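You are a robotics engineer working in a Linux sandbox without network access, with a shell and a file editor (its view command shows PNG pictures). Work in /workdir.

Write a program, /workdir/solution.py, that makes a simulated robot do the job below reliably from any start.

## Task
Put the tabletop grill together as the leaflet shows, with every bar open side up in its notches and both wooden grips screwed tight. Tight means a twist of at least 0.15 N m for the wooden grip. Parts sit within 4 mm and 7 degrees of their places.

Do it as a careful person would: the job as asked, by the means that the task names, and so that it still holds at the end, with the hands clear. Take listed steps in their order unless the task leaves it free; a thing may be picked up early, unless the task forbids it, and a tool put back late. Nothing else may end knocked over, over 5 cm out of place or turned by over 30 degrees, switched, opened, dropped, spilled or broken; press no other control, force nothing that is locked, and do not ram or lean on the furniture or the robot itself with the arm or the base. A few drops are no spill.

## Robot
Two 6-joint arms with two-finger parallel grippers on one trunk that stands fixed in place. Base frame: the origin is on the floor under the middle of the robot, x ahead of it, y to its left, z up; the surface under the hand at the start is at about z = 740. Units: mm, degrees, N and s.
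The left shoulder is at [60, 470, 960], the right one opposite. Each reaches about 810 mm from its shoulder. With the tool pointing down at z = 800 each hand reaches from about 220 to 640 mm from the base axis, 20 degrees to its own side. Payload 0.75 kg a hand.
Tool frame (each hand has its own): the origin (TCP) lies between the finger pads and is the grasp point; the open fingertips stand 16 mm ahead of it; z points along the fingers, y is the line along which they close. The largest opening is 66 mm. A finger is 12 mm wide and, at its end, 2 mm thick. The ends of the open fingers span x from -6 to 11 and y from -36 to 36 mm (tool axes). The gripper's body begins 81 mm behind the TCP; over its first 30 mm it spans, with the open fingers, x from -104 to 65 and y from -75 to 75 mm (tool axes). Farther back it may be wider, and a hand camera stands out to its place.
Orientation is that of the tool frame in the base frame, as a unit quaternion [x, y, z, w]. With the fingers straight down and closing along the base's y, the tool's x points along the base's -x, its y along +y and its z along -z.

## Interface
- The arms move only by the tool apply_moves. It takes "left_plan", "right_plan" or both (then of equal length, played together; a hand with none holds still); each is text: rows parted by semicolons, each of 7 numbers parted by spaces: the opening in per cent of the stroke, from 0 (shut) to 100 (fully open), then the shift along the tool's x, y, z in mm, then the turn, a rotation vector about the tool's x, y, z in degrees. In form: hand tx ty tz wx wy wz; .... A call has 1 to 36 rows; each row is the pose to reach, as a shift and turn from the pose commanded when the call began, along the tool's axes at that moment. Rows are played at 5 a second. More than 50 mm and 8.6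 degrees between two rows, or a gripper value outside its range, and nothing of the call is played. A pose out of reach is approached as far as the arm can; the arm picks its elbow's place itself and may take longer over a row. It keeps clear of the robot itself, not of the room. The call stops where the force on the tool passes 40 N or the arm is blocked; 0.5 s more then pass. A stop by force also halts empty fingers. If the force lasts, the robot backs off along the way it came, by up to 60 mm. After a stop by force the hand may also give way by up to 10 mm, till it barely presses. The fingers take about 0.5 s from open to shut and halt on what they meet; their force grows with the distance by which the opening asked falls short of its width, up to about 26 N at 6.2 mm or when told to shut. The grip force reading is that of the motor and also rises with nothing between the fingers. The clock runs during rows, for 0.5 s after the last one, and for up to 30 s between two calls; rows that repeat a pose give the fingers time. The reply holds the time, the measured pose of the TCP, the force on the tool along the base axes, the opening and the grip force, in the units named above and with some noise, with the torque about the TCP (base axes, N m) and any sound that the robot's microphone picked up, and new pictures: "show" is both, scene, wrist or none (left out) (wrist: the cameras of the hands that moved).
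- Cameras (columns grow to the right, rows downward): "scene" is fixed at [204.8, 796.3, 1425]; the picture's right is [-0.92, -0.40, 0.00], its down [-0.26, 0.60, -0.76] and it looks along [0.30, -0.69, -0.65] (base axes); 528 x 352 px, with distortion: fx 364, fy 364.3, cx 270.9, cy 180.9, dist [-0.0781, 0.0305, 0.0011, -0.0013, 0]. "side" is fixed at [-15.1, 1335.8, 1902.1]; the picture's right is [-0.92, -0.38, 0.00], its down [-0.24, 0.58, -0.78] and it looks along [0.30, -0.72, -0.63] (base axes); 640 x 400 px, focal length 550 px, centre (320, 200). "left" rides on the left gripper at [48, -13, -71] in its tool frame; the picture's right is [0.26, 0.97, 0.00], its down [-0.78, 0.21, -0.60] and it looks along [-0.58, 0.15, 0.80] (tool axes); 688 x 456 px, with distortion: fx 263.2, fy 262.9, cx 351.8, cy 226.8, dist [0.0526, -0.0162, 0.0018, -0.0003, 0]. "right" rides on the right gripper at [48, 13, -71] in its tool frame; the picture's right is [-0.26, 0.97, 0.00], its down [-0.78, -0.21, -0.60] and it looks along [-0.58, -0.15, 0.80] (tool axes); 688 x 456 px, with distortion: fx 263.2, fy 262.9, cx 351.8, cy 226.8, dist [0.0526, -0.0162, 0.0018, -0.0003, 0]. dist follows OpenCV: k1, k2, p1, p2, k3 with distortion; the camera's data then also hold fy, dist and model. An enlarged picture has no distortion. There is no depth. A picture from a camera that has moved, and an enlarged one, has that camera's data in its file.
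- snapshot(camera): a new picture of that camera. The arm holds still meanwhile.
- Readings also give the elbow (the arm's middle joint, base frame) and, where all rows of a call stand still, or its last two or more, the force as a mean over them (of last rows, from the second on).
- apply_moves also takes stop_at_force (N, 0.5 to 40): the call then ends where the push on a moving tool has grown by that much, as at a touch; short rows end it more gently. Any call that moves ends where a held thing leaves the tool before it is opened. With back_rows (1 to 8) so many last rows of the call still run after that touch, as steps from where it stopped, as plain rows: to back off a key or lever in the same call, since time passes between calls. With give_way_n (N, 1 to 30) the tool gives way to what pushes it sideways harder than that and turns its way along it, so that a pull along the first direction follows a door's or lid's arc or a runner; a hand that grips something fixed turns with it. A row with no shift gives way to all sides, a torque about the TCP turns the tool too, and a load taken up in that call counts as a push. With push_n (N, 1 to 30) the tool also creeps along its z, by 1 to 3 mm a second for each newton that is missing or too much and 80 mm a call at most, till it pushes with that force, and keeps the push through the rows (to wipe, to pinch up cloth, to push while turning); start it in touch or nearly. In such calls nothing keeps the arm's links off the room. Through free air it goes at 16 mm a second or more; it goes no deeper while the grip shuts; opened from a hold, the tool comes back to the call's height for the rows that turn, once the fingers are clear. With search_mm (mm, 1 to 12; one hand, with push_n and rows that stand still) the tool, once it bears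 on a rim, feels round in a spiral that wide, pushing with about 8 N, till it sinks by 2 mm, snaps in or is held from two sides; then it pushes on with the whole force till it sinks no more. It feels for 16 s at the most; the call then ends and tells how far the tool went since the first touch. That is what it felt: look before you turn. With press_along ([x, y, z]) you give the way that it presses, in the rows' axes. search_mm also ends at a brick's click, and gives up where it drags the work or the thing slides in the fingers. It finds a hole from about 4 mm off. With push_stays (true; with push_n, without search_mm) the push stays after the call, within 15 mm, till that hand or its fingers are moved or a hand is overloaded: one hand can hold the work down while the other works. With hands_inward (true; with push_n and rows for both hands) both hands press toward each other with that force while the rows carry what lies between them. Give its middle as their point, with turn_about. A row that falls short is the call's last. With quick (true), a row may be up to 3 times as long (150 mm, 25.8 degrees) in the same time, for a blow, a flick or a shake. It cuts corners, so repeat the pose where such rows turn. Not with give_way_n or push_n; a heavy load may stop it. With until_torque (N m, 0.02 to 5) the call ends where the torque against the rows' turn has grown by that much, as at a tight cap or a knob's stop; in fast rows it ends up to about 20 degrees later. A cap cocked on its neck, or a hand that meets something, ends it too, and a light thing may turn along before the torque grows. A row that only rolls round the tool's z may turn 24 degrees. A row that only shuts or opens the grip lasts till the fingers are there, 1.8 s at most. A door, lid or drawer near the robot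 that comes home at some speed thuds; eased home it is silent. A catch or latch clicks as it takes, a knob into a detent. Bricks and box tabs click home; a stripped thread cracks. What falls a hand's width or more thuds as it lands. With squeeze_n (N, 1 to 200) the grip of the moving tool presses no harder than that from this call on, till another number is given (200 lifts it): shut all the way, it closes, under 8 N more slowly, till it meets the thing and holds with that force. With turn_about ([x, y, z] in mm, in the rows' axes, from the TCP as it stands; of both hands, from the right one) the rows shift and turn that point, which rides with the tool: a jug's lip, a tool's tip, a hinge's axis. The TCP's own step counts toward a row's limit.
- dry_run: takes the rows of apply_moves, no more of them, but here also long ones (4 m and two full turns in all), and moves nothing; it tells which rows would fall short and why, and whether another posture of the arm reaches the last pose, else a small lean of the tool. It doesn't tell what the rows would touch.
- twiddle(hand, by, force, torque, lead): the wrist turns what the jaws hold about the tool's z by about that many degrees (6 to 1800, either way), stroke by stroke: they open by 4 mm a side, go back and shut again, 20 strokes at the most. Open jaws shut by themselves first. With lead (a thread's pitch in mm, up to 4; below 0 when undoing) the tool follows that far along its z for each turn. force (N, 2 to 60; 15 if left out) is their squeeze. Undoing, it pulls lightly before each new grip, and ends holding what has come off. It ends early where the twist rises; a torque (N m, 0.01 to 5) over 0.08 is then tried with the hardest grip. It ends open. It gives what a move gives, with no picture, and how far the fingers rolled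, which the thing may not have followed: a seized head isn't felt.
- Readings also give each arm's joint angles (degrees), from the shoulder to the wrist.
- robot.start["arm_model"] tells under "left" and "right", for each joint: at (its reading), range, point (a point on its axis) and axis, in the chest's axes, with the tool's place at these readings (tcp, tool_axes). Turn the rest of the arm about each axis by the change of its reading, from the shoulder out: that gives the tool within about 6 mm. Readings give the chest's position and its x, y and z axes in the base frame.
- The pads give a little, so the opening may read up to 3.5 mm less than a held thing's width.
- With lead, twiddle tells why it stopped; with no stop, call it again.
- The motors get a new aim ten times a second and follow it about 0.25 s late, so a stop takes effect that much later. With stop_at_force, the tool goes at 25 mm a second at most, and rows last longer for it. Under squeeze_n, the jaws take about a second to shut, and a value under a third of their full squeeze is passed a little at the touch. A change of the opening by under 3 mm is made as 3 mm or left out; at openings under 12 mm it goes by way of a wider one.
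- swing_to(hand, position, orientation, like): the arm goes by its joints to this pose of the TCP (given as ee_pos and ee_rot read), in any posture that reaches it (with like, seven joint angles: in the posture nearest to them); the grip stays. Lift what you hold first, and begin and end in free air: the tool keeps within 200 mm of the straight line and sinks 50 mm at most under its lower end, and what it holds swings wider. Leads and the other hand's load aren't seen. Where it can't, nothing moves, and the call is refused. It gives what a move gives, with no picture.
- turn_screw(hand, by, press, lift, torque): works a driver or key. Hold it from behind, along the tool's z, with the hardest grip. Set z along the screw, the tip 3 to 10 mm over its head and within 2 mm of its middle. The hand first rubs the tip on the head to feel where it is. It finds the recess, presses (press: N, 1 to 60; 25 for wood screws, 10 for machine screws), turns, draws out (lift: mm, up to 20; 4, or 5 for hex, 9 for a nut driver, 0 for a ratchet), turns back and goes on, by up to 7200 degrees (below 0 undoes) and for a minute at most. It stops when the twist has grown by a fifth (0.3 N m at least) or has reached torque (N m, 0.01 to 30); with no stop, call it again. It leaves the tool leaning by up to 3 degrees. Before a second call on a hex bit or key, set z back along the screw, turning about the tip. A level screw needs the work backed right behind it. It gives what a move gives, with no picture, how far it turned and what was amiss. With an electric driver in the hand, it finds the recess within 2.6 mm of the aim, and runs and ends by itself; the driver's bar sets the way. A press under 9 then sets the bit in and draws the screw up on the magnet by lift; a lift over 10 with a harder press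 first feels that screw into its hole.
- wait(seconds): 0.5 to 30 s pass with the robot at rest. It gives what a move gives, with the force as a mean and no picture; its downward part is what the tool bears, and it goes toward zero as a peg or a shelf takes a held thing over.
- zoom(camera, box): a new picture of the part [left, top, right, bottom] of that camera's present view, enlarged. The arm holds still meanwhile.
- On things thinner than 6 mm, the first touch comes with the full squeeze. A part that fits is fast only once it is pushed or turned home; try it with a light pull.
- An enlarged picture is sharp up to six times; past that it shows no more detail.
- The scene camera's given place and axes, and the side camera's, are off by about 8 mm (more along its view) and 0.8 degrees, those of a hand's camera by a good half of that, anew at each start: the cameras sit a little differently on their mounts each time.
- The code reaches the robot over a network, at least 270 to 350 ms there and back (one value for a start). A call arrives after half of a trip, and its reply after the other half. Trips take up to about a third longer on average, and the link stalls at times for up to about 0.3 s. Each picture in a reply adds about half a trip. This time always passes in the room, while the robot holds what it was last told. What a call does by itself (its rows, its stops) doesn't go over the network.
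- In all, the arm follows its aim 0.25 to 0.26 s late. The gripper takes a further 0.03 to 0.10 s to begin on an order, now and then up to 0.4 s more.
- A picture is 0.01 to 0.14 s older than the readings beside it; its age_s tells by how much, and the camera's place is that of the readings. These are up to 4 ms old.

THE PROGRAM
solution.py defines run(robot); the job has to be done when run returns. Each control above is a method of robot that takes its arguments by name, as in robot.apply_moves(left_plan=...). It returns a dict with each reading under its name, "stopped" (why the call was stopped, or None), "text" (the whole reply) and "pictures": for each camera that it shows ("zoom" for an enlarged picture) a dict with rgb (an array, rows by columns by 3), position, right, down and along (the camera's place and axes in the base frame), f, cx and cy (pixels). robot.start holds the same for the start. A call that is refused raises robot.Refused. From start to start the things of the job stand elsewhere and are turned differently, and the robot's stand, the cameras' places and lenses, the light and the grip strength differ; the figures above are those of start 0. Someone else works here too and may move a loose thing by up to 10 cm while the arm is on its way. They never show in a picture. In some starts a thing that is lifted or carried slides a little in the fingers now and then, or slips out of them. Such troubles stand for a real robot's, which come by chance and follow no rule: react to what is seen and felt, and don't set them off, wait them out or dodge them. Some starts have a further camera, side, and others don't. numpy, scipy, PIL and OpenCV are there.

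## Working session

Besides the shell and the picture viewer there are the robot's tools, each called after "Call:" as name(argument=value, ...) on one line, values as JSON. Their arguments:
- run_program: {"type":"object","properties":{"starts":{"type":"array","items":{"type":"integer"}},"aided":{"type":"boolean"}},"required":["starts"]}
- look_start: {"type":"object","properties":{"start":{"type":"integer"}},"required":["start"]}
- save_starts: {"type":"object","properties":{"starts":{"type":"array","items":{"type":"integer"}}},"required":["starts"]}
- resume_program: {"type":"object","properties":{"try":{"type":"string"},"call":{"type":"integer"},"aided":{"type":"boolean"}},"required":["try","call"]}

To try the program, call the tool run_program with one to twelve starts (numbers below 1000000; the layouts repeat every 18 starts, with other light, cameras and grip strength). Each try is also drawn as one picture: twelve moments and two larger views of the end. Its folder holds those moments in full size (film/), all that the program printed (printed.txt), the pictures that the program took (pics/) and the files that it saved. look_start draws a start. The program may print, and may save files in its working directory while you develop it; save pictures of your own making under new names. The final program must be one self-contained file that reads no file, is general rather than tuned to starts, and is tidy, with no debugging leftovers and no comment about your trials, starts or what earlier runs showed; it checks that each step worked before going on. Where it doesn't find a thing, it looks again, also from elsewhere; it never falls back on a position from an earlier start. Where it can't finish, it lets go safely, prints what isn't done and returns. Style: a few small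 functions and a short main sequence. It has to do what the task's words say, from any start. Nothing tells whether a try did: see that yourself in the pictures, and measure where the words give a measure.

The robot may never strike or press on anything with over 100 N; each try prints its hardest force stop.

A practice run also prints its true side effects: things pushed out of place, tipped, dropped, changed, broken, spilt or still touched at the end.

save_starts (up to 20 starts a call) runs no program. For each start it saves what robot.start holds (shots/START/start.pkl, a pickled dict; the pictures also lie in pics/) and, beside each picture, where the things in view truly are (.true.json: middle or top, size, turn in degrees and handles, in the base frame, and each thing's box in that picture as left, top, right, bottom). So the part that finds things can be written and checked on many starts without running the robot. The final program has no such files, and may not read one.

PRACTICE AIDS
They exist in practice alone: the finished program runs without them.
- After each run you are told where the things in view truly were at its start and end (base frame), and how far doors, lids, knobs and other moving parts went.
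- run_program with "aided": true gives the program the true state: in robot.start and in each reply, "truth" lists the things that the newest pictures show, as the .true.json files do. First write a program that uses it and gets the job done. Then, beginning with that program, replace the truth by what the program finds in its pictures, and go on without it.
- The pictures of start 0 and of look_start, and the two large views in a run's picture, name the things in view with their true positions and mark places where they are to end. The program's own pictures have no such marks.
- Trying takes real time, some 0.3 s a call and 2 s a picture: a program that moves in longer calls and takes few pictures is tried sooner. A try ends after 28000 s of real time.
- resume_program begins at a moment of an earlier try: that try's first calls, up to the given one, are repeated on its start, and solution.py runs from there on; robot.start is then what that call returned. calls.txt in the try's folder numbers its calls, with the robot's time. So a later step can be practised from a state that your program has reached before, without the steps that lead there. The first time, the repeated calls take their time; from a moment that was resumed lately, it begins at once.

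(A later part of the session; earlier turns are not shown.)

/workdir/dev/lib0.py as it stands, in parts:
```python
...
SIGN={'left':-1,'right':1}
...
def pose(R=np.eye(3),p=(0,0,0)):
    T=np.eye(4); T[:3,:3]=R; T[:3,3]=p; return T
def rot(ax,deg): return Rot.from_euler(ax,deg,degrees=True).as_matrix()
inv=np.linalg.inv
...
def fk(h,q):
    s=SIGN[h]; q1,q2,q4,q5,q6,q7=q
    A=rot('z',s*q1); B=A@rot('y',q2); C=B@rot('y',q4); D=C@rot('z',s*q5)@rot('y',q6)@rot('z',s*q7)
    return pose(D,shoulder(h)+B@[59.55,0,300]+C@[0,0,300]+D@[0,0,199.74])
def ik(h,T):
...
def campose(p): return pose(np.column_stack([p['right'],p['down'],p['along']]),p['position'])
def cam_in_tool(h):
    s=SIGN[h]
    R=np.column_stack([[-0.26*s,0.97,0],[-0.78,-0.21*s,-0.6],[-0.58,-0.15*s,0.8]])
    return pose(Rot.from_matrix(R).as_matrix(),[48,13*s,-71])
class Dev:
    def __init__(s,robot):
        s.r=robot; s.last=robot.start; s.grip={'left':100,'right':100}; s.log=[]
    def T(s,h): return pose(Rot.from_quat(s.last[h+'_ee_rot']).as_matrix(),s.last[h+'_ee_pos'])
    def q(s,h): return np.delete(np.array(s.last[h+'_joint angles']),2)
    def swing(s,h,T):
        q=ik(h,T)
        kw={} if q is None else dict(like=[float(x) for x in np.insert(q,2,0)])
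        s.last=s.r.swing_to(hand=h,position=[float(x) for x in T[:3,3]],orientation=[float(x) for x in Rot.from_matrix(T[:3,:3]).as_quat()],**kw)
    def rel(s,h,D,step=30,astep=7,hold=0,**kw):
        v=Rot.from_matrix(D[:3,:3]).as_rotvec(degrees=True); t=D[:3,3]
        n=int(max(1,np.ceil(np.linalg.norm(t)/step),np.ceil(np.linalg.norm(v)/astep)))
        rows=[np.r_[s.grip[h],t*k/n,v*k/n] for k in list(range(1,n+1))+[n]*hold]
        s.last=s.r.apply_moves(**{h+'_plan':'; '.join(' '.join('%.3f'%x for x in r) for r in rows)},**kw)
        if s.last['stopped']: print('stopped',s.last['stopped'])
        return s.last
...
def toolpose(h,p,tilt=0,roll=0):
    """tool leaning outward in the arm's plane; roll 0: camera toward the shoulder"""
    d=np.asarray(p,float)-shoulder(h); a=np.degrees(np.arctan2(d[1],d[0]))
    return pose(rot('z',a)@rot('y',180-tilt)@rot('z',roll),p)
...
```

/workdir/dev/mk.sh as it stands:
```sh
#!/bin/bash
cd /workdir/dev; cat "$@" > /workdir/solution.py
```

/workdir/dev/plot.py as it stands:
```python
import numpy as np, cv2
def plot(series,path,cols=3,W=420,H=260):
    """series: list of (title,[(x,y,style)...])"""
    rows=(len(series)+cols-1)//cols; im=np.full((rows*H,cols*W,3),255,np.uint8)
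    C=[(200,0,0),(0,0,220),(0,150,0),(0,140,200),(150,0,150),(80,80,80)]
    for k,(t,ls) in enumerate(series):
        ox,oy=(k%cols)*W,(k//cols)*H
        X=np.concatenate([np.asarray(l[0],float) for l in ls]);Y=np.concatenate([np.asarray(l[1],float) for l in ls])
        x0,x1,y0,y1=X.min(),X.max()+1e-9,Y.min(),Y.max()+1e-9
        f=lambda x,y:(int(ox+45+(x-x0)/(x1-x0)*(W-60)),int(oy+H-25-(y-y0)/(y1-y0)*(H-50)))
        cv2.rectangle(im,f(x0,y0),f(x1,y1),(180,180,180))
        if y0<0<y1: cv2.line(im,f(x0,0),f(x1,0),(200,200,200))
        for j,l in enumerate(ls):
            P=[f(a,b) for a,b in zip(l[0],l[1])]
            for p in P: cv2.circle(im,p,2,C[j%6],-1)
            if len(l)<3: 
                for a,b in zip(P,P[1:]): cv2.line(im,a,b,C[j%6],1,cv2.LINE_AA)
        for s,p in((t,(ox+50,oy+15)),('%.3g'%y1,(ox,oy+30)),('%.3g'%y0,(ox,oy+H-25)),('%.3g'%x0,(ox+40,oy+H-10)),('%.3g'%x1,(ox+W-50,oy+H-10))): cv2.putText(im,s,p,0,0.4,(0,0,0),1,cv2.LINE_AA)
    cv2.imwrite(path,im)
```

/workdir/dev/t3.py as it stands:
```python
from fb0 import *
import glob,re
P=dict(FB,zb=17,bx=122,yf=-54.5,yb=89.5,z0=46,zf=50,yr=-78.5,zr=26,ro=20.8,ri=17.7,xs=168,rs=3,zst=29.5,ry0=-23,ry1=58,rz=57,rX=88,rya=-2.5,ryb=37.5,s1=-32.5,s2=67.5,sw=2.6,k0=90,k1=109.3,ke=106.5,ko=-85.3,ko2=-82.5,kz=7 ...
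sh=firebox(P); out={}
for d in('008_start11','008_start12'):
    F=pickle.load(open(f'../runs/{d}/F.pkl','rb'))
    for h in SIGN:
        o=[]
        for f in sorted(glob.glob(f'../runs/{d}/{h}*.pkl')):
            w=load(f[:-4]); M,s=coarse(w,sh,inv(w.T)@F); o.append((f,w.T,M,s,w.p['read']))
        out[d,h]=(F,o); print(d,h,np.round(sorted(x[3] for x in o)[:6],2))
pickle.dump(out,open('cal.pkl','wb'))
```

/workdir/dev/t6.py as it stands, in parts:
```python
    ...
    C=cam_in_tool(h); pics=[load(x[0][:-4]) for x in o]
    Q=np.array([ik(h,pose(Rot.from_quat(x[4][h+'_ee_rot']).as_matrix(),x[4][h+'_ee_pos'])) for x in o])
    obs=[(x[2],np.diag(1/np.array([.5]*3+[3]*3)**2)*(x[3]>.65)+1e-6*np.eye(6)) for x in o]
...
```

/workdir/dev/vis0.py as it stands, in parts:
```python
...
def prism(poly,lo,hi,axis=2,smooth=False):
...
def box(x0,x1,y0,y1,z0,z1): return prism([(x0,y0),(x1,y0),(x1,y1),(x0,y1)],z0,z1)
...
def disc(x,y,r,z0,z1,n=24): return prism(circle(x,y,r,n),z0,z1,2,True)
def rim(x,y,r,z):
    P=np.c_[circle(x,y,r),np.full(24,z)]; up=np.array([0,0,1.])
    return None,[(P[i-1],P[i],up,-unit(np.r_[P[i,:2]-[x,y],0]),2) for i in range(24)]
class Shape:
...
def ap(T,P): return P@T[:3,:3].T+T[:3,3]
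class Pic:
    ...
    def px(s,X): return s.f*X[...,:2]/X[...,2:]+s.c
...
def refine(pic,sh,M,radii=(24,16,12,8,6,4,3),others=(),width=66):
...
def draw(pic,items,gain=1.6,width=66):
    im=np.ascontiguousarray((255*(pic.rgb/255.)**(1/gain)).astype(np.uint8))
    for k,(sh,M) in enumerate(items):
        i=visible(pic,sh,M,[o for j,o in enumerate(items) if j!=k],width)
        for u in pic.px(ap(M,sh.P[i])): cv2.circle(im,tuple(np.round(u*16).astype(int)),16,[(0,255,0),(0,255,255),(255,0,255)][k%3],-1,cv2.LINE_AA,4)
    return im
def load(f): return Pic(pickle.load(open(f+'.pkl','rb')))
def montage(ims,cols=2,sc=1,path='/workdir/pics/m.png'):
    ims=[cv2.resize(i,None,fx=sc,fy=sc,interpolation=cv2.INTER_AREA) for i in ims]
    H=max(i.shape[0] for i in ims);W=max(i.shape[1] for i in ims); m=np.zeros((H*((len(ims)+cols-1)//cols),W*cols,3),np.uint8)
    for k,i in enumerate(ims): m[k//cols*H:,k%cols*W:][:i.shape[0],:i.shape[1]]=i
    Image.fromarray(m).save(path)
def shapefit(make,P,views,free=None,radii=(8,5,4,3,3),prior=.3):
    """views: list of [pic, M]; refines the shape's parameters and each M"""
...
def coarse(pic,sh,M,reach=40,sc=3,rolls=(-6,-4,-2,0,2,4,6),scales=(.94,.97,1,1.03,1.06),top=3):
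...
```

View /workdir/pics/m.png

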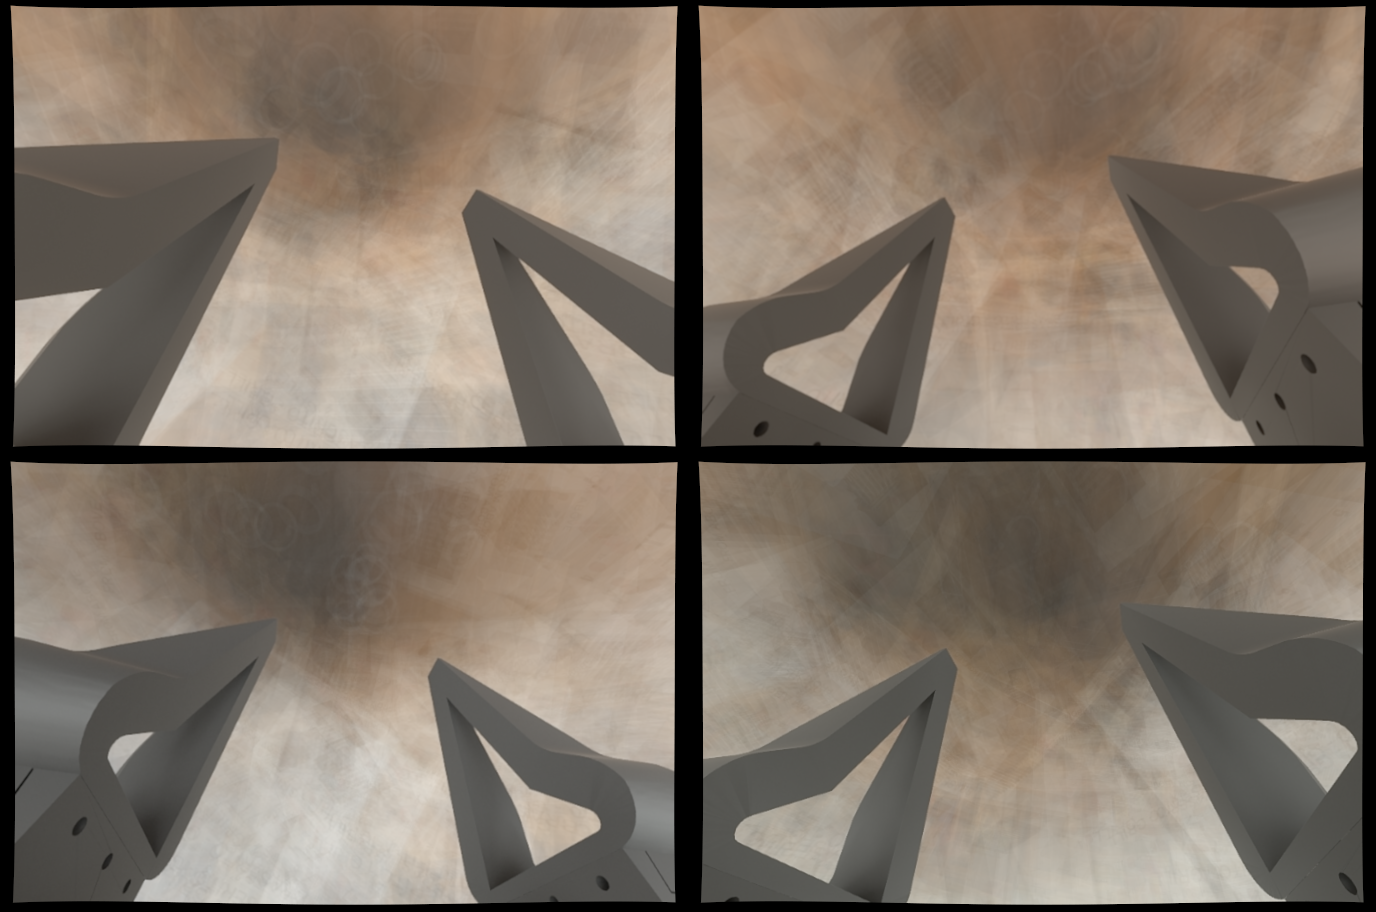

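```bash
cd /workdir/dev; python3 - <<'E'
import re
s=open('lib0.py').read()
a=s.index('def cam_in_tool'); b=s.index('class Dev')
s=s[:a]+'''def cam_in_tool(h):
    q=[0.24915,0.19172,-0.57890,-0.75234] if h=='left' else [0.19172,0.24915,-0.75234,-0.57890]
    return pose(Rot.from_quat(q).as_matrix(),[48.2,12.6*SIGN[h],-70.8])
'''+s[b:]
open('lib0.py','w').write(s)
s=open('t6.py').read()
s=s.replace("Q=np.array([ik(h,pose(Rot.from_quat(x[4][h+'_ee_rot']).as_matrix(),x[4][h+'_ee_pos'])) for x in o])","Q0=np.array([ik(h,pose(Rot.from_quat(x[4][h+'_ee_rot']).as_matrix(),x[4][h+'_ee_pos'])) for x in o]); Q=np.array([ik(h,x[1]@inv(C)) for x in o]); print(np.median(Q-Q0,0),np.median(abs(Q-Q0),0)); print((Q-Q0)[[5,6,7,11,12,13]]) if h=='left' else 0")
open('t6b.py','w').write(s)
E
python3 t6b.py; ls ../runs/008_start11/left*.pkl | sed -n '6,8p;12,14p'
```

```text
[ 0.14 -0.17  0.25 -0.11 -0.18  0.3 ] [0.15 0.17 0.25 0.13 0.18 0.3 ]
[[ 0.26 -0.18  0.35 -0.37 -0.18  0.59]
 [ 0.12 -0.24  0.37 -0.24 -0.55  0.3 ]
 [ 0.09 -0.28  0.57  0.07 -0.29  0.13]
 [ 0.25 -0.16  0.33 -0.1  -0.16  0.3 ]
 [ 0.04 -0.17  0.07 -0.03 -0.11  0.17]
 [ 0.14 -0.19  0.3  -0.04 -0.18  0.13]]
008_start11 left rms [0.04 0.04 0.03 0.28 0.19 0.3 ] max [0.09 0.1  0.07 0.57 0.48 0.68] 
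    off [-0.4  -0.3   0.26  1.45 -0.9  -3.38] cam [-0.51 -0.1   0.16 -7.74  0.43 10.2 ] F [-0.18  0.52  0.42]
[-0.09 -0.03  0.14 -0.04 -0.03 -0.15] [0.09 0.05 0.15 0.08 0.08 0.15]
008_start11 right rms [0.02 0.03 0.02 0.14 0.13 0.18] max [0.06 0.06 0.05 0.32 0.28 0.46] 
    off [ 1.21  0.3  -0.55 -2.87  0.   -3.83] cam [-0.65  0.56  0.22  3.67 -0.54 -8.11] F [-0.05  0.08 -0.06]
[-0.14 -0.12  0.18  0.12 -0.11 -0.16] [0.14 0.12 0.18 0.12 0.14 0.16]
[[-0.19 -0.03  0.05  0.21  0.03 -0.31]
 [-0.15 -0.15  0.12  0.05 -0.14 -0.21]
 [-0.13 -0.09  0.09 -0.01  0.   -0.15]
 [-0.04 -0.13  0.24  0.09 -0.03  0.08]
 [-0.16 -0.22  0.22  0.08 -0.21 -0.27]
 [-0.22 -0.11  0.25  0.32 -0.13 -0.48]]
008_start12 left rms [0.09 0.07 0.06 0.43 0.66 0.56] max [0.26 0.13 0.12 0.94 1.43 1.25] 
    off [-1.32  0.61 -0.38  1.54  1.77  4.28] cam [ -0.43   0.06  -0.06  -1.97  -1.71 -10.88] F [ 0.06  0.38 -0.46]
[ 0.09 -0.1   0.24 -0.08 -0.09  0.13] [0.09 0.1  0.24 0.08 0.12 0.13]
008_start12 right rms [0.09 0.07 0.04 0.44 0.54 0.62] max [0.18 0.16 0.1  0.82 1.18 1.27] 
    off [ 1.41 -0.88  1.26 -1.83 -3.52 -0.1 ] cam [-0.29 -0.06 -0.09  2.57  0.94 -1.36] F [ 0.42 -0.76 -0.93]
../runs/008_start11/left12_-1.pkl
../runs/008_start11/left12_1.pkl
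../runs/008_start11/left13.pkl
../runs/008_start11/left16_-1.pkl
../runs/008_start11/left16_1.pkl
../runs/008_start11/left17.pkl
```

```bash
cd /workdir/dev; cat > e1.py <<'E'
def run(robot):
    d=Dev(robot); h='left'; C=cam_in_tool(h)
    T=toolpose(h,[480,200,950],10); d.swing(h,T); qc=ik(h,T); q0=qc.copy()
    def rd(n,r):
        s=f"{n} t={r.get('time')}"
        if h+'_ee_pos' in r: d.last=r; s+=f" tcp {ik(h,d.T(h))-q0}"
        if h in r.get('pictures',{}): s+=f" cam {ik(h,campose(r['pictures'][h])@inv(C))-q0}"
        print(s)
    rd('swing',d.last)
    for k in range(2): rd('snap',robot.snapshot(camera=h)); rd('wait',robot.wait(seconds=1))
    rd('wait',robot.wait(seconds=1)); rd('wait',robot.wait(seconds=5)); rd('snap',robot.snapshot(camera=h))
    for s in(3,-3,-3,3):
        qn=qc+s; rd('move',d.rel(h,inv(fk(h,qc))@fk(h,qn),show='wrist')); qc=qn; q0=qn
        rd('snap',robot.snapshot(camera=h)); rd('wait',robot.wait(seconds=1)); rd('null',d.rel(h,np.eye(4),show='wrist'))
E
./mk.sh lib0.py e1.py
```

```text
(no output)
```

Call:
run_program(starts=[11])

```text
start 11: the program ran to its end; ended at 37 s after 24 calls; force stops 0; side effects: none; picture: runs/009_start11/film.png
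truly, at the start (base frame, mm): grill firebox middle [397.0, 30.0, 787.0], turned -90.0 degrees; grill bar middle [323.0, 467.0, 761.0], turned -79.0 degrees; grill bar middle [329.0, 437.0, 761.0], turned -79.0 degrees; grill bar middle [335.0, 408.0, 761.0], turned -79.0 degrees; grill bar middle [340.0, 378.0, 761.0], turned -79.0 degrees; grill bar middle [346.0, 349.0, 761.0], turned -79.0 degrees; grill bar middle [352.0, 320.0, 761.0], turned -79.0 degrees; grill bar middle [358.0, 290.0, 761.0], turned -79.0 degrees; notched bearer middle [408.0, -204.0, 766.0], turned -2.0 degrees; notched bearer middle [407.0, -242.0, 766.0], turned -2.0 degrees; grease gutter middle [405.0, -284.0, 756.0], turned -2.0 degrees; coal pan middle [342.0, -360.0, 767.0], turned -2.0 degrees; grease cup middle [470.0, -361.0, 765.0], turned -92.0 degrees; wooden grip middle [528.0, -338.0, 773.0], turned -92.0 degrees; wooden grip middle [526.0, -388.0, 773.0], turned -92.0 degrees; grill bar board middle [340.0, 378.0, 751.0], turned -79.0 degrees
truly, at the end (base frame, mm): grill firebox middle [397.0, 30.0, 787.0], turned -90.0 degrees; grill bar middle [323.0, 467.0, 761.0], turned -79.0 degrees; grill bar middle [329.0, 437.0, 761.0], turned -79.0 degrees; grill bar middle [335.0, 408.0, 761.0], turned -79.0 degrees; grill bar middle [340.0, 378.0, 761.0], turned -79.0 degrees; grill bar middle [346.0, 349.0, 761.0], turned -79.0 degrees; grill bar middle [352.0, 320.0, 761.0], turned -79.0 degrees; grill bar middle [358.0, 290.0, 761.0], turned -79.0 degrees; notched bearer middle [408.0, -204.0, 766.0], turned -2.0 degrees; notched bearer middle [407.0, -242.0, 766.0], turned -2.0 degrees; grease gutter middle [405.0, -284.0, 756.0], turned -2.0 degrees; coal pan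 middle [342.0, -360.0, 767.0], turned -2.0 degrees; grease cup middle [470.0, -361.0, 765.0], turned -92.0 degrees; wooden grip middle [528.0, -338.0, 773.0], turned -92.0 degrees; wooden grip middle [526.0, -388.0, 773.0], turned -92.0 degrees; tabletop grill leaflet middle [719.0, 168.0, 873.0], turned -82.0 degrees
swing t=1.5 tcp [0.07 0.29 0.63 0.09 0.45 0.05]
snap t=None cam [0.12 0.15 0.89 0.09 0.16 0.03]
wait t=4.0 tcp [ 0.04  0.35  0.58  0.04  0.22 -0.11]
snap t=None cam [0.09 0.18 0.79 0.1  0.12 0.03]
wait t=6.5 tcp [ 0.02  0.43  0.4   0.04  0.31 -0.13]
wait t=8.4 tcp [ 0.03  0.48  0.31  0.04  0.36 -0.12]
wait t=14.3 tcp [-0.05  0.49  0.32  0.13  0.19 -0.22]
snap t=None cam [0.04 0.35 0.51 0.13 0.07 0.03]
move t=16.4 tcp [2.91 3.11 3.08 2.71 2.78 3.17] cam [2.94 2.98 3.33 2.79 2.6  3.17]
snap t=None cam [-0.03 -0.01  0.55 -0.19 -0.46  0.21]
wait t=19.0 tcp [-0.05  0.26  0.18 -0.32 -0.21  0.22]
null t=20.1 tcp [-0.03  0.24  0.25 -0.32 -0.26  0.23] cam [ 0.01  0.04  0.61 -0.2  -0.49  0.23]
move t=21.8 tcp [-2.92 -0.53 -2.37 -2.88 -2.59 -2.81] cam [-2.89 -0.71 -2.09 -2.84 -2.78 -2.78]
snap t=None cam [0.09 2.25 0.9  0.15 0.21 0.16]
wait t=24.5 tcp [-0.02  2.29  0.66  0.15  0.21 -0.03]
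null t=25.5 tcp [0.01 2.33 0.49 0.02 0.36 0.15] cam [0.09 2.14 0.79 0.15 0.14 0.18]
move t=27.2 tcp [-2.93 -0.35 -2.61 -2.84 -2.34 -2.88] cam [-2.86 -0.56 -2.32 -2.86 -2.45 -2.73]
snap t=None cam [0.14 2.35 0.66 0.05 0.27 0.3 ]
wait t=29.8 tcp [0.03 2.54 0.23 0.06 0.47 0.08]
null t=30.9 tcp [0.03 2.49 0.25 0.03 0.39 0.09] cam [0.1  2.27 0.57 0.06 0.23 0.28]
move t=32.6 tcp [2.85 3.47 2.56 2.78 2.87 3.12] cam [2.9  3.32 2.79 2.84 2.74 3.11]
snap t=None cam [-0.07  0.28 -0.03 -0.14 -0.27  0.16]
wait t=35.2 tcp [-0.08  0.57 -0.39 -0.24  0.08  0.08]
null t=36.3 tcp [-0.12  0.53 -0.27 -0.12 -0.04  0.  ] cam [-0.05  0.36  0.01 -0.12 -0.22  0.17]
```

```bash
cd /workdir/dev
cat > fing.py <<'E'
from vis0 import *
import glob
from scipy.optimize import least_squares
def se3(e): return pose(Rot.from_rotvec(e[:3],degrees=True).as_matrix(),e[3:6])
sets=[('008_start11','left',[-0.51,-0.1,0.16,-7.74,0.43,10.2]),('008_start11','right',[-0.65,0.56,0.22,3.67,-0.54,-8.11]),('008_start12','left',[-0.43,0.06,-0.06,-1.97,-1.71,-10.88]),('008_start12','right',[-0.29,-0.06,-0.09,2.57,0.94,-1.36])]
pts=[{('A',-1):(279,139),('B',-1):(276,170),('C',-1):(254,184),('A',1):(477,190),('B',1):(462,213),('C',1):(493,237),('K',1):(660,370)},
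{('A',-1):(257,197),('B',-1):(267,216),('C',-1):(246,238),('E',-1):(200,435),('A',1):(420,156),('B',1):(423,179),('C',1):(438,192),('E',1):(543,399),('K',-1):(155,330),('G',-1):(222,432),('G',1):(540,410),('S',-1):(140,281)},
{('A',-1):(276,162),('B',-1):(275,183),('C',-1):(258,200),('E',-1):(156,402),('A',1):(439,202),('B',1):(428,220),('C',1):(447,241),('E',1):(490,434),('K',1):(532,333),('G',-1):(162,414),('G',1):(467,425),('S',1):(600,302),('S',-1):(80,195)},
{('A',-1):(258,192),('B',-1):(269,213),('C',-1):(247,233),('A',1):(432,148),('B',1):(434,170),('C',1):(453,185),('E',1):(582,416),('K',-1):(144,334),('G',1):(572,430)}]
del pts[1][('S',-1)]
pics=[]
for d,h,e in sets:
    ps=[pickle.load(open(f,'rb')) for f in sorted(glob.glob(f'../runs/{d}/{h}*.pkl'))]
    p=dict(ps[0]); p['rgb']=np.mean([q['rgb'] for q in ps],0).round().astype(np.uint8); p['cam']=None; pics.append(Pic(p))
N='ABCEKGS'; X0=np.array([[5,33,16],[-5,33,16],[0,34,0],[-10,38,-55],[15,36,-30],[-15,38,-58],[20,55,-35.]])
def res(x):
    X=x[:21].reshape(7,3); r=[(X-X0).ravel()*.01]
    for k,(d,h,e) in enumerate(sets):
        y=x[21+7*k:][:7]; M=inv(pose(rot('z',y[6]))@cam_in_tool(h)@se3(e+y[:6])); r+=[y/[.1,.1,.1,.5,.5,.5,.45]]
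        for (n,s),uv in pts[k].items(): r.append((pics[k].px(ap(M,X[N.index(n)]*[1,s,1]))-uv)/1.)
    return np.concatenate(r)
s=least_squares(res,np.r_[X0.ravel(),np.zeros(28)],loss='soft_l1'); X=s.x[:21].reshape(7,3)
print(dict(zip(N,X.round(1).tolist()))); print(s.x[21:].reshape(4,7)); print(np.percentile(abs(s.fun),[50,90,100]))
def fingers(P,like=None):
    E=[]; g=lambda n:np.array([P[n+a] for a in 'xyz']); up=np.array([0,0,1.])
    for s in(1,-1):
        for a,b,t0,t1 in(('A','B',.15,.85),('B','G',.03,.9),('C','E',.06,.9),('C','K',.1,.9),('T','S',.03,.85)):
            p,q=g(a)*[1,s,1],g(b)*[1,s,1]; E.append((p+(q-p)*t0,p+(q-p)*t1,up,np.array([1,0,0.]),2))
    return Shape([(None,E),(box(0,1,0,1,500,501)[0],[])],1.5,like)
P={n+a:X[i,j] for i,n in enumerate(N) for j,a in enumerate('xyz')}
P.update(Tx=P['Ax'],Ty=P['Ay']+1.5,Tz=P['Az'])
views=[[pics[k],inv(pose(rot('z',s.x[21+7*k+6]))@cam_in_tool(h)@se3(e+s.x[21+7*k:][:6]))] for k,(d,h,e) in enumerate(sets)]
M0=[v[1].copy() for v in views]
P=shapefit(fingers,P,views,radii=(6,4,3,3),prior=10)
for v,m,(d,h,e) in zip(views,M0,sets):
    E=inv(cam_in_tool(h))@inv(v[1]); print(Rot.from_matrix(E[:3,:3]).as_rotvec(degrees=True),E[:3,3],e)
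montage([draw(p,[(fingers(P),M)]) for p,M in views])
E
python3 fing.py
```

```text
{'A': [8.7, 33.1, 15.8], 'B': [-1.1, 33.2, 15.9], 'C': [2.6, 34.9, -1.8], 'E': [-17.1, 40.2, -55.8], 'K': [10.5, 39.6, -43.2], 'G': [-29.6, 42.0, -54.2], 'S': [18.5, 58.2, -36.3]}
[[ 0.04 -0.    0.   -0.24 -0.26  0.01 -0.06]
 [-0.   -0.03 -0.    0.01  0.12 -0.03  0.35]
 [-0.04  0.02  0.   -0.07 -0.26  0.54 -0.41]
 [-0.02 -0.03  0.01 -0.26  0.45 -0.5   0.72]]
[ 0.22  1.08 15.82]
{'Ax': 8.7, 'Ay': 33.2, 'Az': 15.8, 'Bx': -0.7, 'By': 33.0, 'Bz': 15.7, 'Cx': 2.2, 'Cy': 35.2, 'Cz': -1.5, 'Ex': -17.8, 'Ey': 40.7, 'Ez': -55.5, 'Kx': 9.9, 'Ky': 39.7, 'Kz': -43.3, 'Gx': -28.5, 'Gy': 40.9, 'Gz': -54.7, 'Sx': 18.7, 'Sy': 58.3, 'Sz': -36.2, 'Tx': 8.9, 'Ty': 34.9, 'Tz': 15.9}
scores [0.88, 0.99, 0.96, 0.88]
[0.01 0.57 0.12] [-8.91  1.   10.01] [-0.51, -0.1, 0.16, -7.74, 0.43, 10.2]
[-0.16 -0.07  0.34] [ 5.02  0.37 -8.54] [-0.65, 0.56, 0.22, 3.67, -0.54, -8.11]
[-0.01  0.42  0.02] [ -2.44  -1.29 -10.84] [-0.43, 0.06, -0.06, -1.97, -1.71, -10.88]
[ 0.24 -0.6   0.2 ] [ 3.27  2.33 -2.42] [-0.29, -0.06, -0.09, 2.57, 0.94, -1.36]
```

View /workdir/pics/m.png

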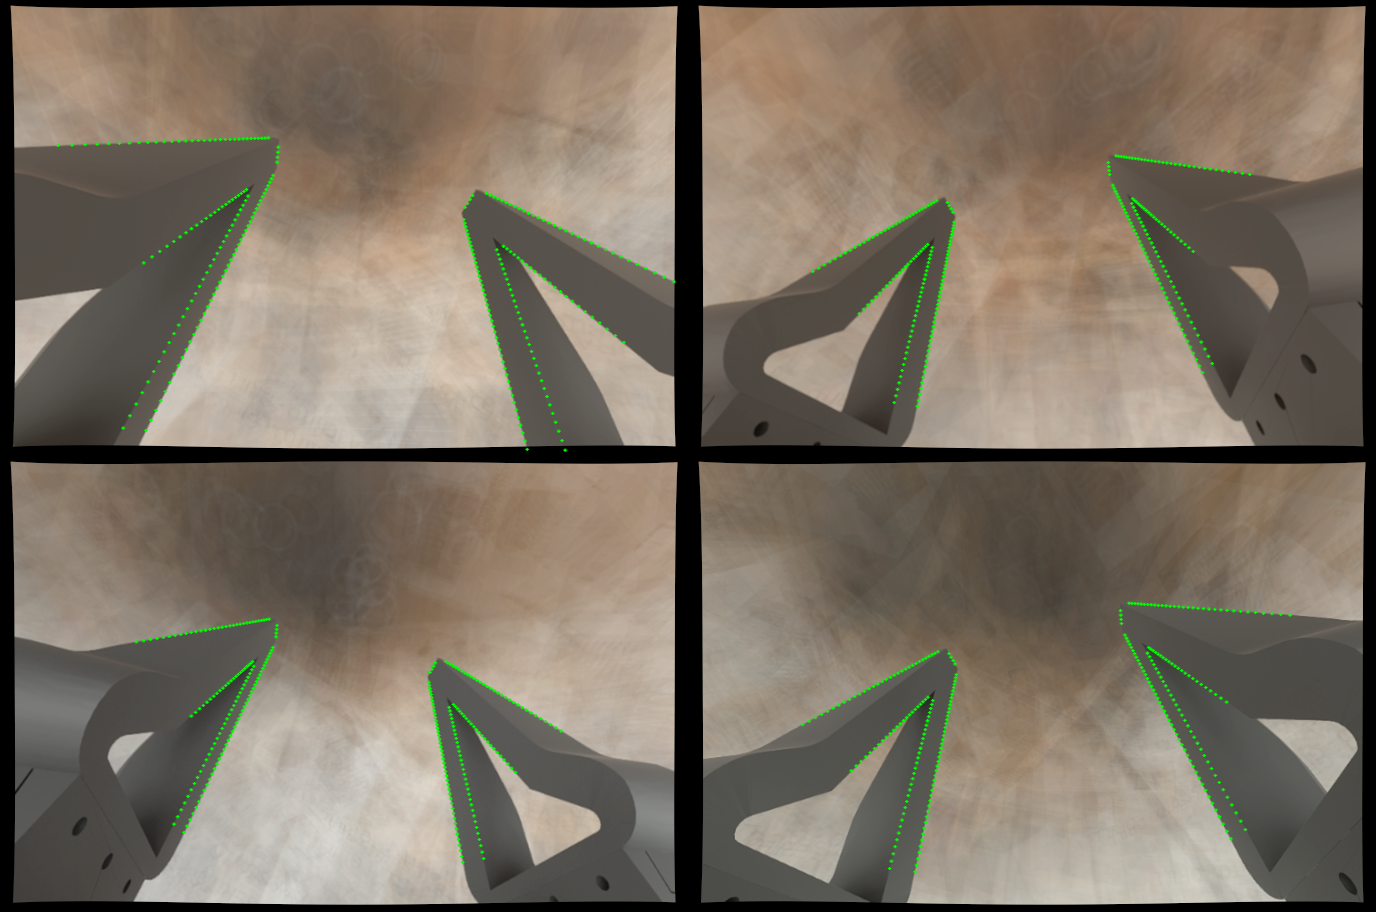

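```bash
cd /workdir/dev
cat > parts0.py <<'E'
from vis0 import *
def se3(e): e=np.array(e,float); return pose(Rot.from_rotvec(e[:3],degrees=True).as_matrix(),e[3:6])
CAL={'left':([-1.32,0.61,-0.38,1.54,1.77,4.28],[-0.43,0.06,-0.06,-1.97,-1.71,-10.88]),'right':([1.41,-0.88,1.26,-1.83,-3.52,-0.1],[-0.29,-0.06,-0.09,2.57,0.94,-1.36])}
def truecam(p):
    h=p.p['cam']; C=cam_in_tool(h); return fk(h,ik(h,p.T@inv(C))+CAL[h][0])@C@se3(CAL[h][1])
def mv(parts,d):
    d=np.array(d,float); return [(None if p is None else np.c_[p[:,:3],p[:,3]+p[:,:3]@d],[(a+d,b+d,*r) for a,b,*r in e]) for p,e in parts]
def tray(x,y,h,t): return [box(-x,x,-y,y,0,t),box(-x,x,-y,-y+t,t,h),box(-x,x,y-t,y,t,h),box(-x,-x+t,-y+t,y-t,t,h),box(x-t,x,-y+t,y-t,t,h)]
def bearer(g):
    o=[box(-g.kx,g.kx,-2,2,0,g.kz),box(-130,130,-2,2,g.kz,g.vz)]
    for k in range(-4,4):
        a,b=g.pit*k,g.pit*(k+1)
        L=[(a,g.vz),(a+g.v1,g.z1),(a+g.v2,37)] if k>-4 else [(-130,g.vz),(-130,37)]
        R=[(b,g.vz),(b-g.v1,g.z1),(b-g.v2,37)] if k<3 else [(130,g.vz),(130,37)]
        o.append(prism(L+R[::-1],-2,2,1))
    return o
PB=dict(px=85,py=37.5,ph=18,pt=2,fx=15,fy=3,fh=38,gh=17,gt=1.2,kx=118,kz=8,vz=27,v1=6,z1=33,v2=11,pit=30,cr=17,ci=14,wr=14,wr2=11,wz=14,wz2=47,wr3=10.5,kx0=70,kx1=90,kw=8,kh=12,ki=2.5,
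  pX=-60,pY=-64,gX=0,gY=14,b1X=0,b1Y=56,b2X=0,b2Y=94,cX=68,cY=-60,w1X=125,w1Y=-35,w2X=125,w2Y=-85,hx=160,hy=112.5,bt=8)
def board(P,like=None):
    g=type('o',(),P); o=[box(-g.hx,g.hx,-g.hy,g.hy,-g.bt,0)]
    o+=mv(tray(g.px,g.py,g.ph,g.pt)+[box(-g.fx,g.fx,-g.fy,g.fy,g.pt,g.fh)],[g.pX,g.pY,0])+mv(tray(105,11,g.gh,g.gt),[g.gX,g.gY,0])
    for X,Y in((g.b1X,g.b1Y),(g.b2X,g.b2Y)):
        o+=mv(bearer(g)+[box(*sorted((s*g.kx0,s*g.kx1)),*sorted((t*g.ki,t*g.kw)),0,g.kh) for s in(1,-1) for t in(1,-1)],[X,Y,0])
    o+=[disc(g.cX,g.cY,g.cr,0,34),rim(g.cX,g.cY,g.ci,34)]
    for X,Y in((g.w1X,g.w1Y),(g.w2X,g.w2Y)): o+=[disc(X,Y,g.wr2,0,g.wz),disc(X,Y,g.wr,g.wz,g.wz2)]
    return Shape(o,4,like)
PR=dict(L=88,w=8,t=1.5,zv=9,top=32,z0=12,pit=30,hx=105,hy=112.5,bt=8,rx=60,rw=5,ry=106,rz=22)
def rack(P,like=None):
    g=type('o',(),P); o=[box(-g.hx,g.hx,-g.hy,g.hy,0,g.bt)]+[box(s*g.rx-g.rw,s*g.rx+g.rw,-g.ry,g.ry,g.bt,g.rz-10) for s in(1,-1)]
    zv=g.z0+g.zv
    for k in range(-3,4):
        for s in(1,-1):
            o+=mv([prism([(0,g.z0),(s*g.w,zv),(s*(g.w-g.t),zv+.4*g.t),(0,g.z0+1.4*g.t)],-g.L,g.L,0),prism([(s*g.w,zv),(s*g.w,g.top),(s*(g.w-g.t),g.top),(s*(g.w-g.t),zv+.4*g.t)],-g.L,g.L,0)],[0,k*g.pit,0])
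    return Shape(o,4,like)
if __name__=='__main__':
    D='../runs/005_start12/'
    for make,P,F,names,fix in((board,PB,pose(p=[400,-245,748]),['p%d'%i for i in range(6)],('hx','b1X','b1Y')),(rack,PR,pose(rot('z',-26),[418,432,740]),['b0','b1','b2'],('top','L'))):
        sh=make(P); views=[]
        for n in names:
            w,z=load(D+n),load(D+n+'z'); M=inv(truecam(w))@F; views+=[[w,M],[z,M.copy()]]
        montage([draw(p,[(sh,M)]) for p,M in views[1::2]],path=f'/workdir/pics/{make.__name__}.png',cols=2 if make is board else 3,sc=1 if make is board else .7)
E
python3 parts0.py
```

```text
(no output)
```

View /workdir/pics/board.png

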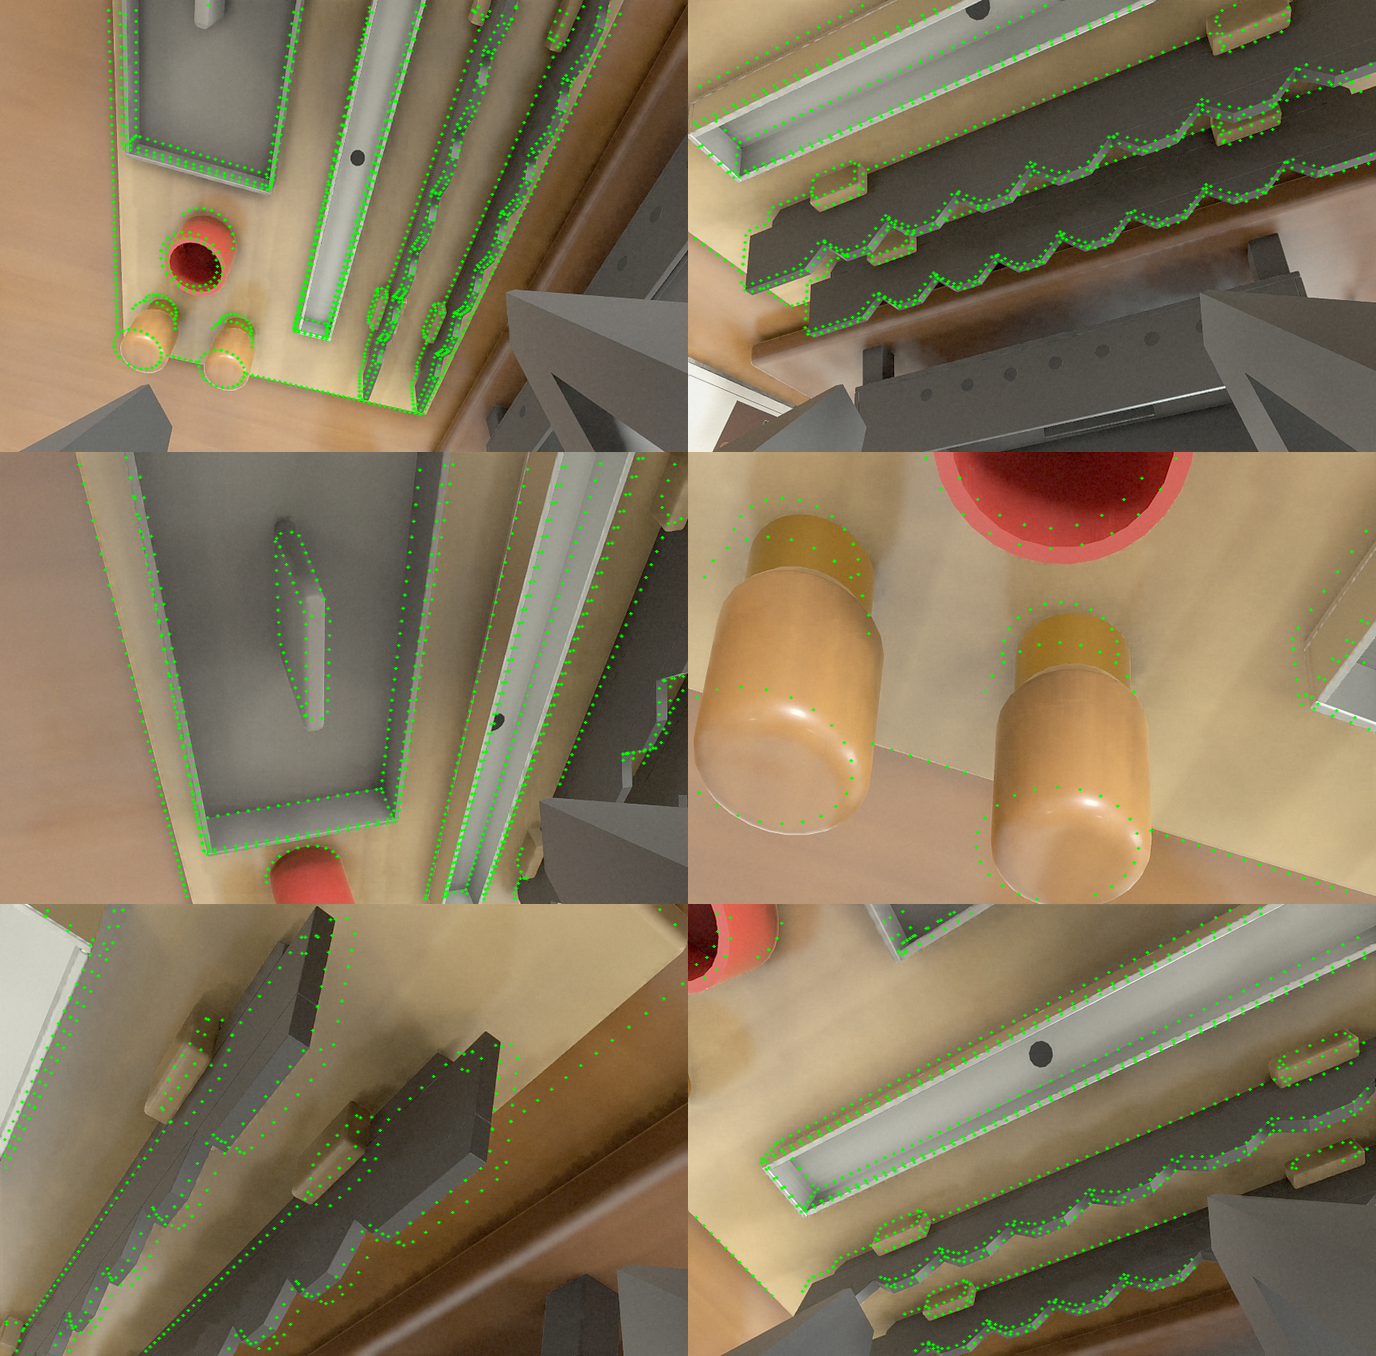

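```bash
cd /workdir/dev; cat > t7.py <<'E'
from parts0 import *
D='../runs/005_start12/'
PB.update(ph=20,fy=2.5,kh=14,kw=7.5,vz=28,z1=34,v1=6,v2=10.5,wz=15,wr2=10.5)
for make,P,F,names,fix in((board,PB,pose(p=[400,-245,748]),['p%d'%i for i in range(6)],('b1X','b1Y')),(rack,PR,pose(rot('z',-26),[418,432,740]),['b0','b1','b2'],('top','L'))):
    sh=make(P); views=[]
    for n in names:
        w,z=load(D+n),load(D+n+'z'); M0=inv(truecam(w))@F; M,s=coarse(w,sh,M0,reach=12,sc=1.5,rolls=(-1,0,1),scales=(.98,1,1.02)); M2,s=refine(z,sh,M,(6,4,3)); views+=[[w,M],[z,M2]]
    P=shapefit(make,P,views,[k for k in P if k not in fix],radii=(8,8,6,6,5,4,4,3,3,3))
    for p,M in views[1::2]:
        E=truecam(p)@M@inv(F); print(Rot.from_matrix(E[:3,:3]).as_rotvec(degrees=True),ap(E,F[:3,3])-F[:3,3])
    sh=make(P)
    montage([draw(p,[(sh,M)]) for p,M in views[1::2]][1:5],path=f'/workdir/pics/{make.__name__}.png',cols=2)
E
python3 t7.py
```

```text
{'px': 84.9, 'py': 37.5, 'ph': 19.2, 'pt': 2.0, 'fx': 18.5, 'fy': 2.8, 'fh': 36.4, 'gh': 16.2, 'gt': 1.9, 'kx': 117.5, 'kz': 8.3, 'vz': 28.1, 'v1': 6.1, 'z1': 33.9, 'v2': 9.0, 'pit': 30.1, 'cr': 17.0, 'ci': 14.3, 'wr': 13.7, 'wr2': 10.8, 'wz': 16.9, 'wz2': 46.7, 'wr3': 10.5, 'kx0': 68.3, 'kx1': 92.0, 'kw': 8.6, 'kh': 11.4, 'ki': 2.9, 'pX': -59.8, 'pY': -63.9, 'gX': 0.3, 'gY': 14.2, 'b1X': 0.0, 'b1Y': 56.0, 'b2X': 0.0, 'b2Y': 94.0, 'cX': 68.1, 'cY': -59.9, 'w1X': 125.1, 'w1Y': -35.1, 'w2X': 125.0, 'w2Y': -84.9, 'hx': 159.2, 'hy': 112.0, 'bt': 8.3}
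scores [0.81, 0.93, 0.88, 0.93, 0.79, 0.92, 0.87, 0.8, 0.82, 0.86, 0.89, 0.94]
[0.06 0.09 0.81] [ 2.28  0.94 -1.38]
[0.03 0.03 0.58] [ 1.55  1.9  -1.52]
[-0.18 -0.05  0.68] [ 1.29  0.55 -2.58]
[0.01 0.2  0.73] [1.06 1.56 0.13]
[-0.03  0.04  0.9 ] [ 3.5  -1.03 -2.04]
[0.2  0.01 0.72] [ 2.    1.06 -0.39]
{'L': 88.0, 'w': 8.0, 't': 1.3, 'zv': 7.7, 'top': 32.0, 'z0': 14.8, 'pit': 30.1, 'hx': 104.6, 'hy': 112.7, 'bt': 5.2, 'rx': 62.4, 'rw': 4.3, 'ry': 107.9, 'rz': 25.5}
scores [0.8, 0.61, 0.76, 0.71, 0.9, 0.73]
[ 2.41 -0.5   0.22] [-3.11  7.37  3.05]
[ 0.86 -0.   -0.05] [-3.86  7.19  1.43]
[1.25 0.12 0.16] [-8.62 11.25 -4.1 ]
```

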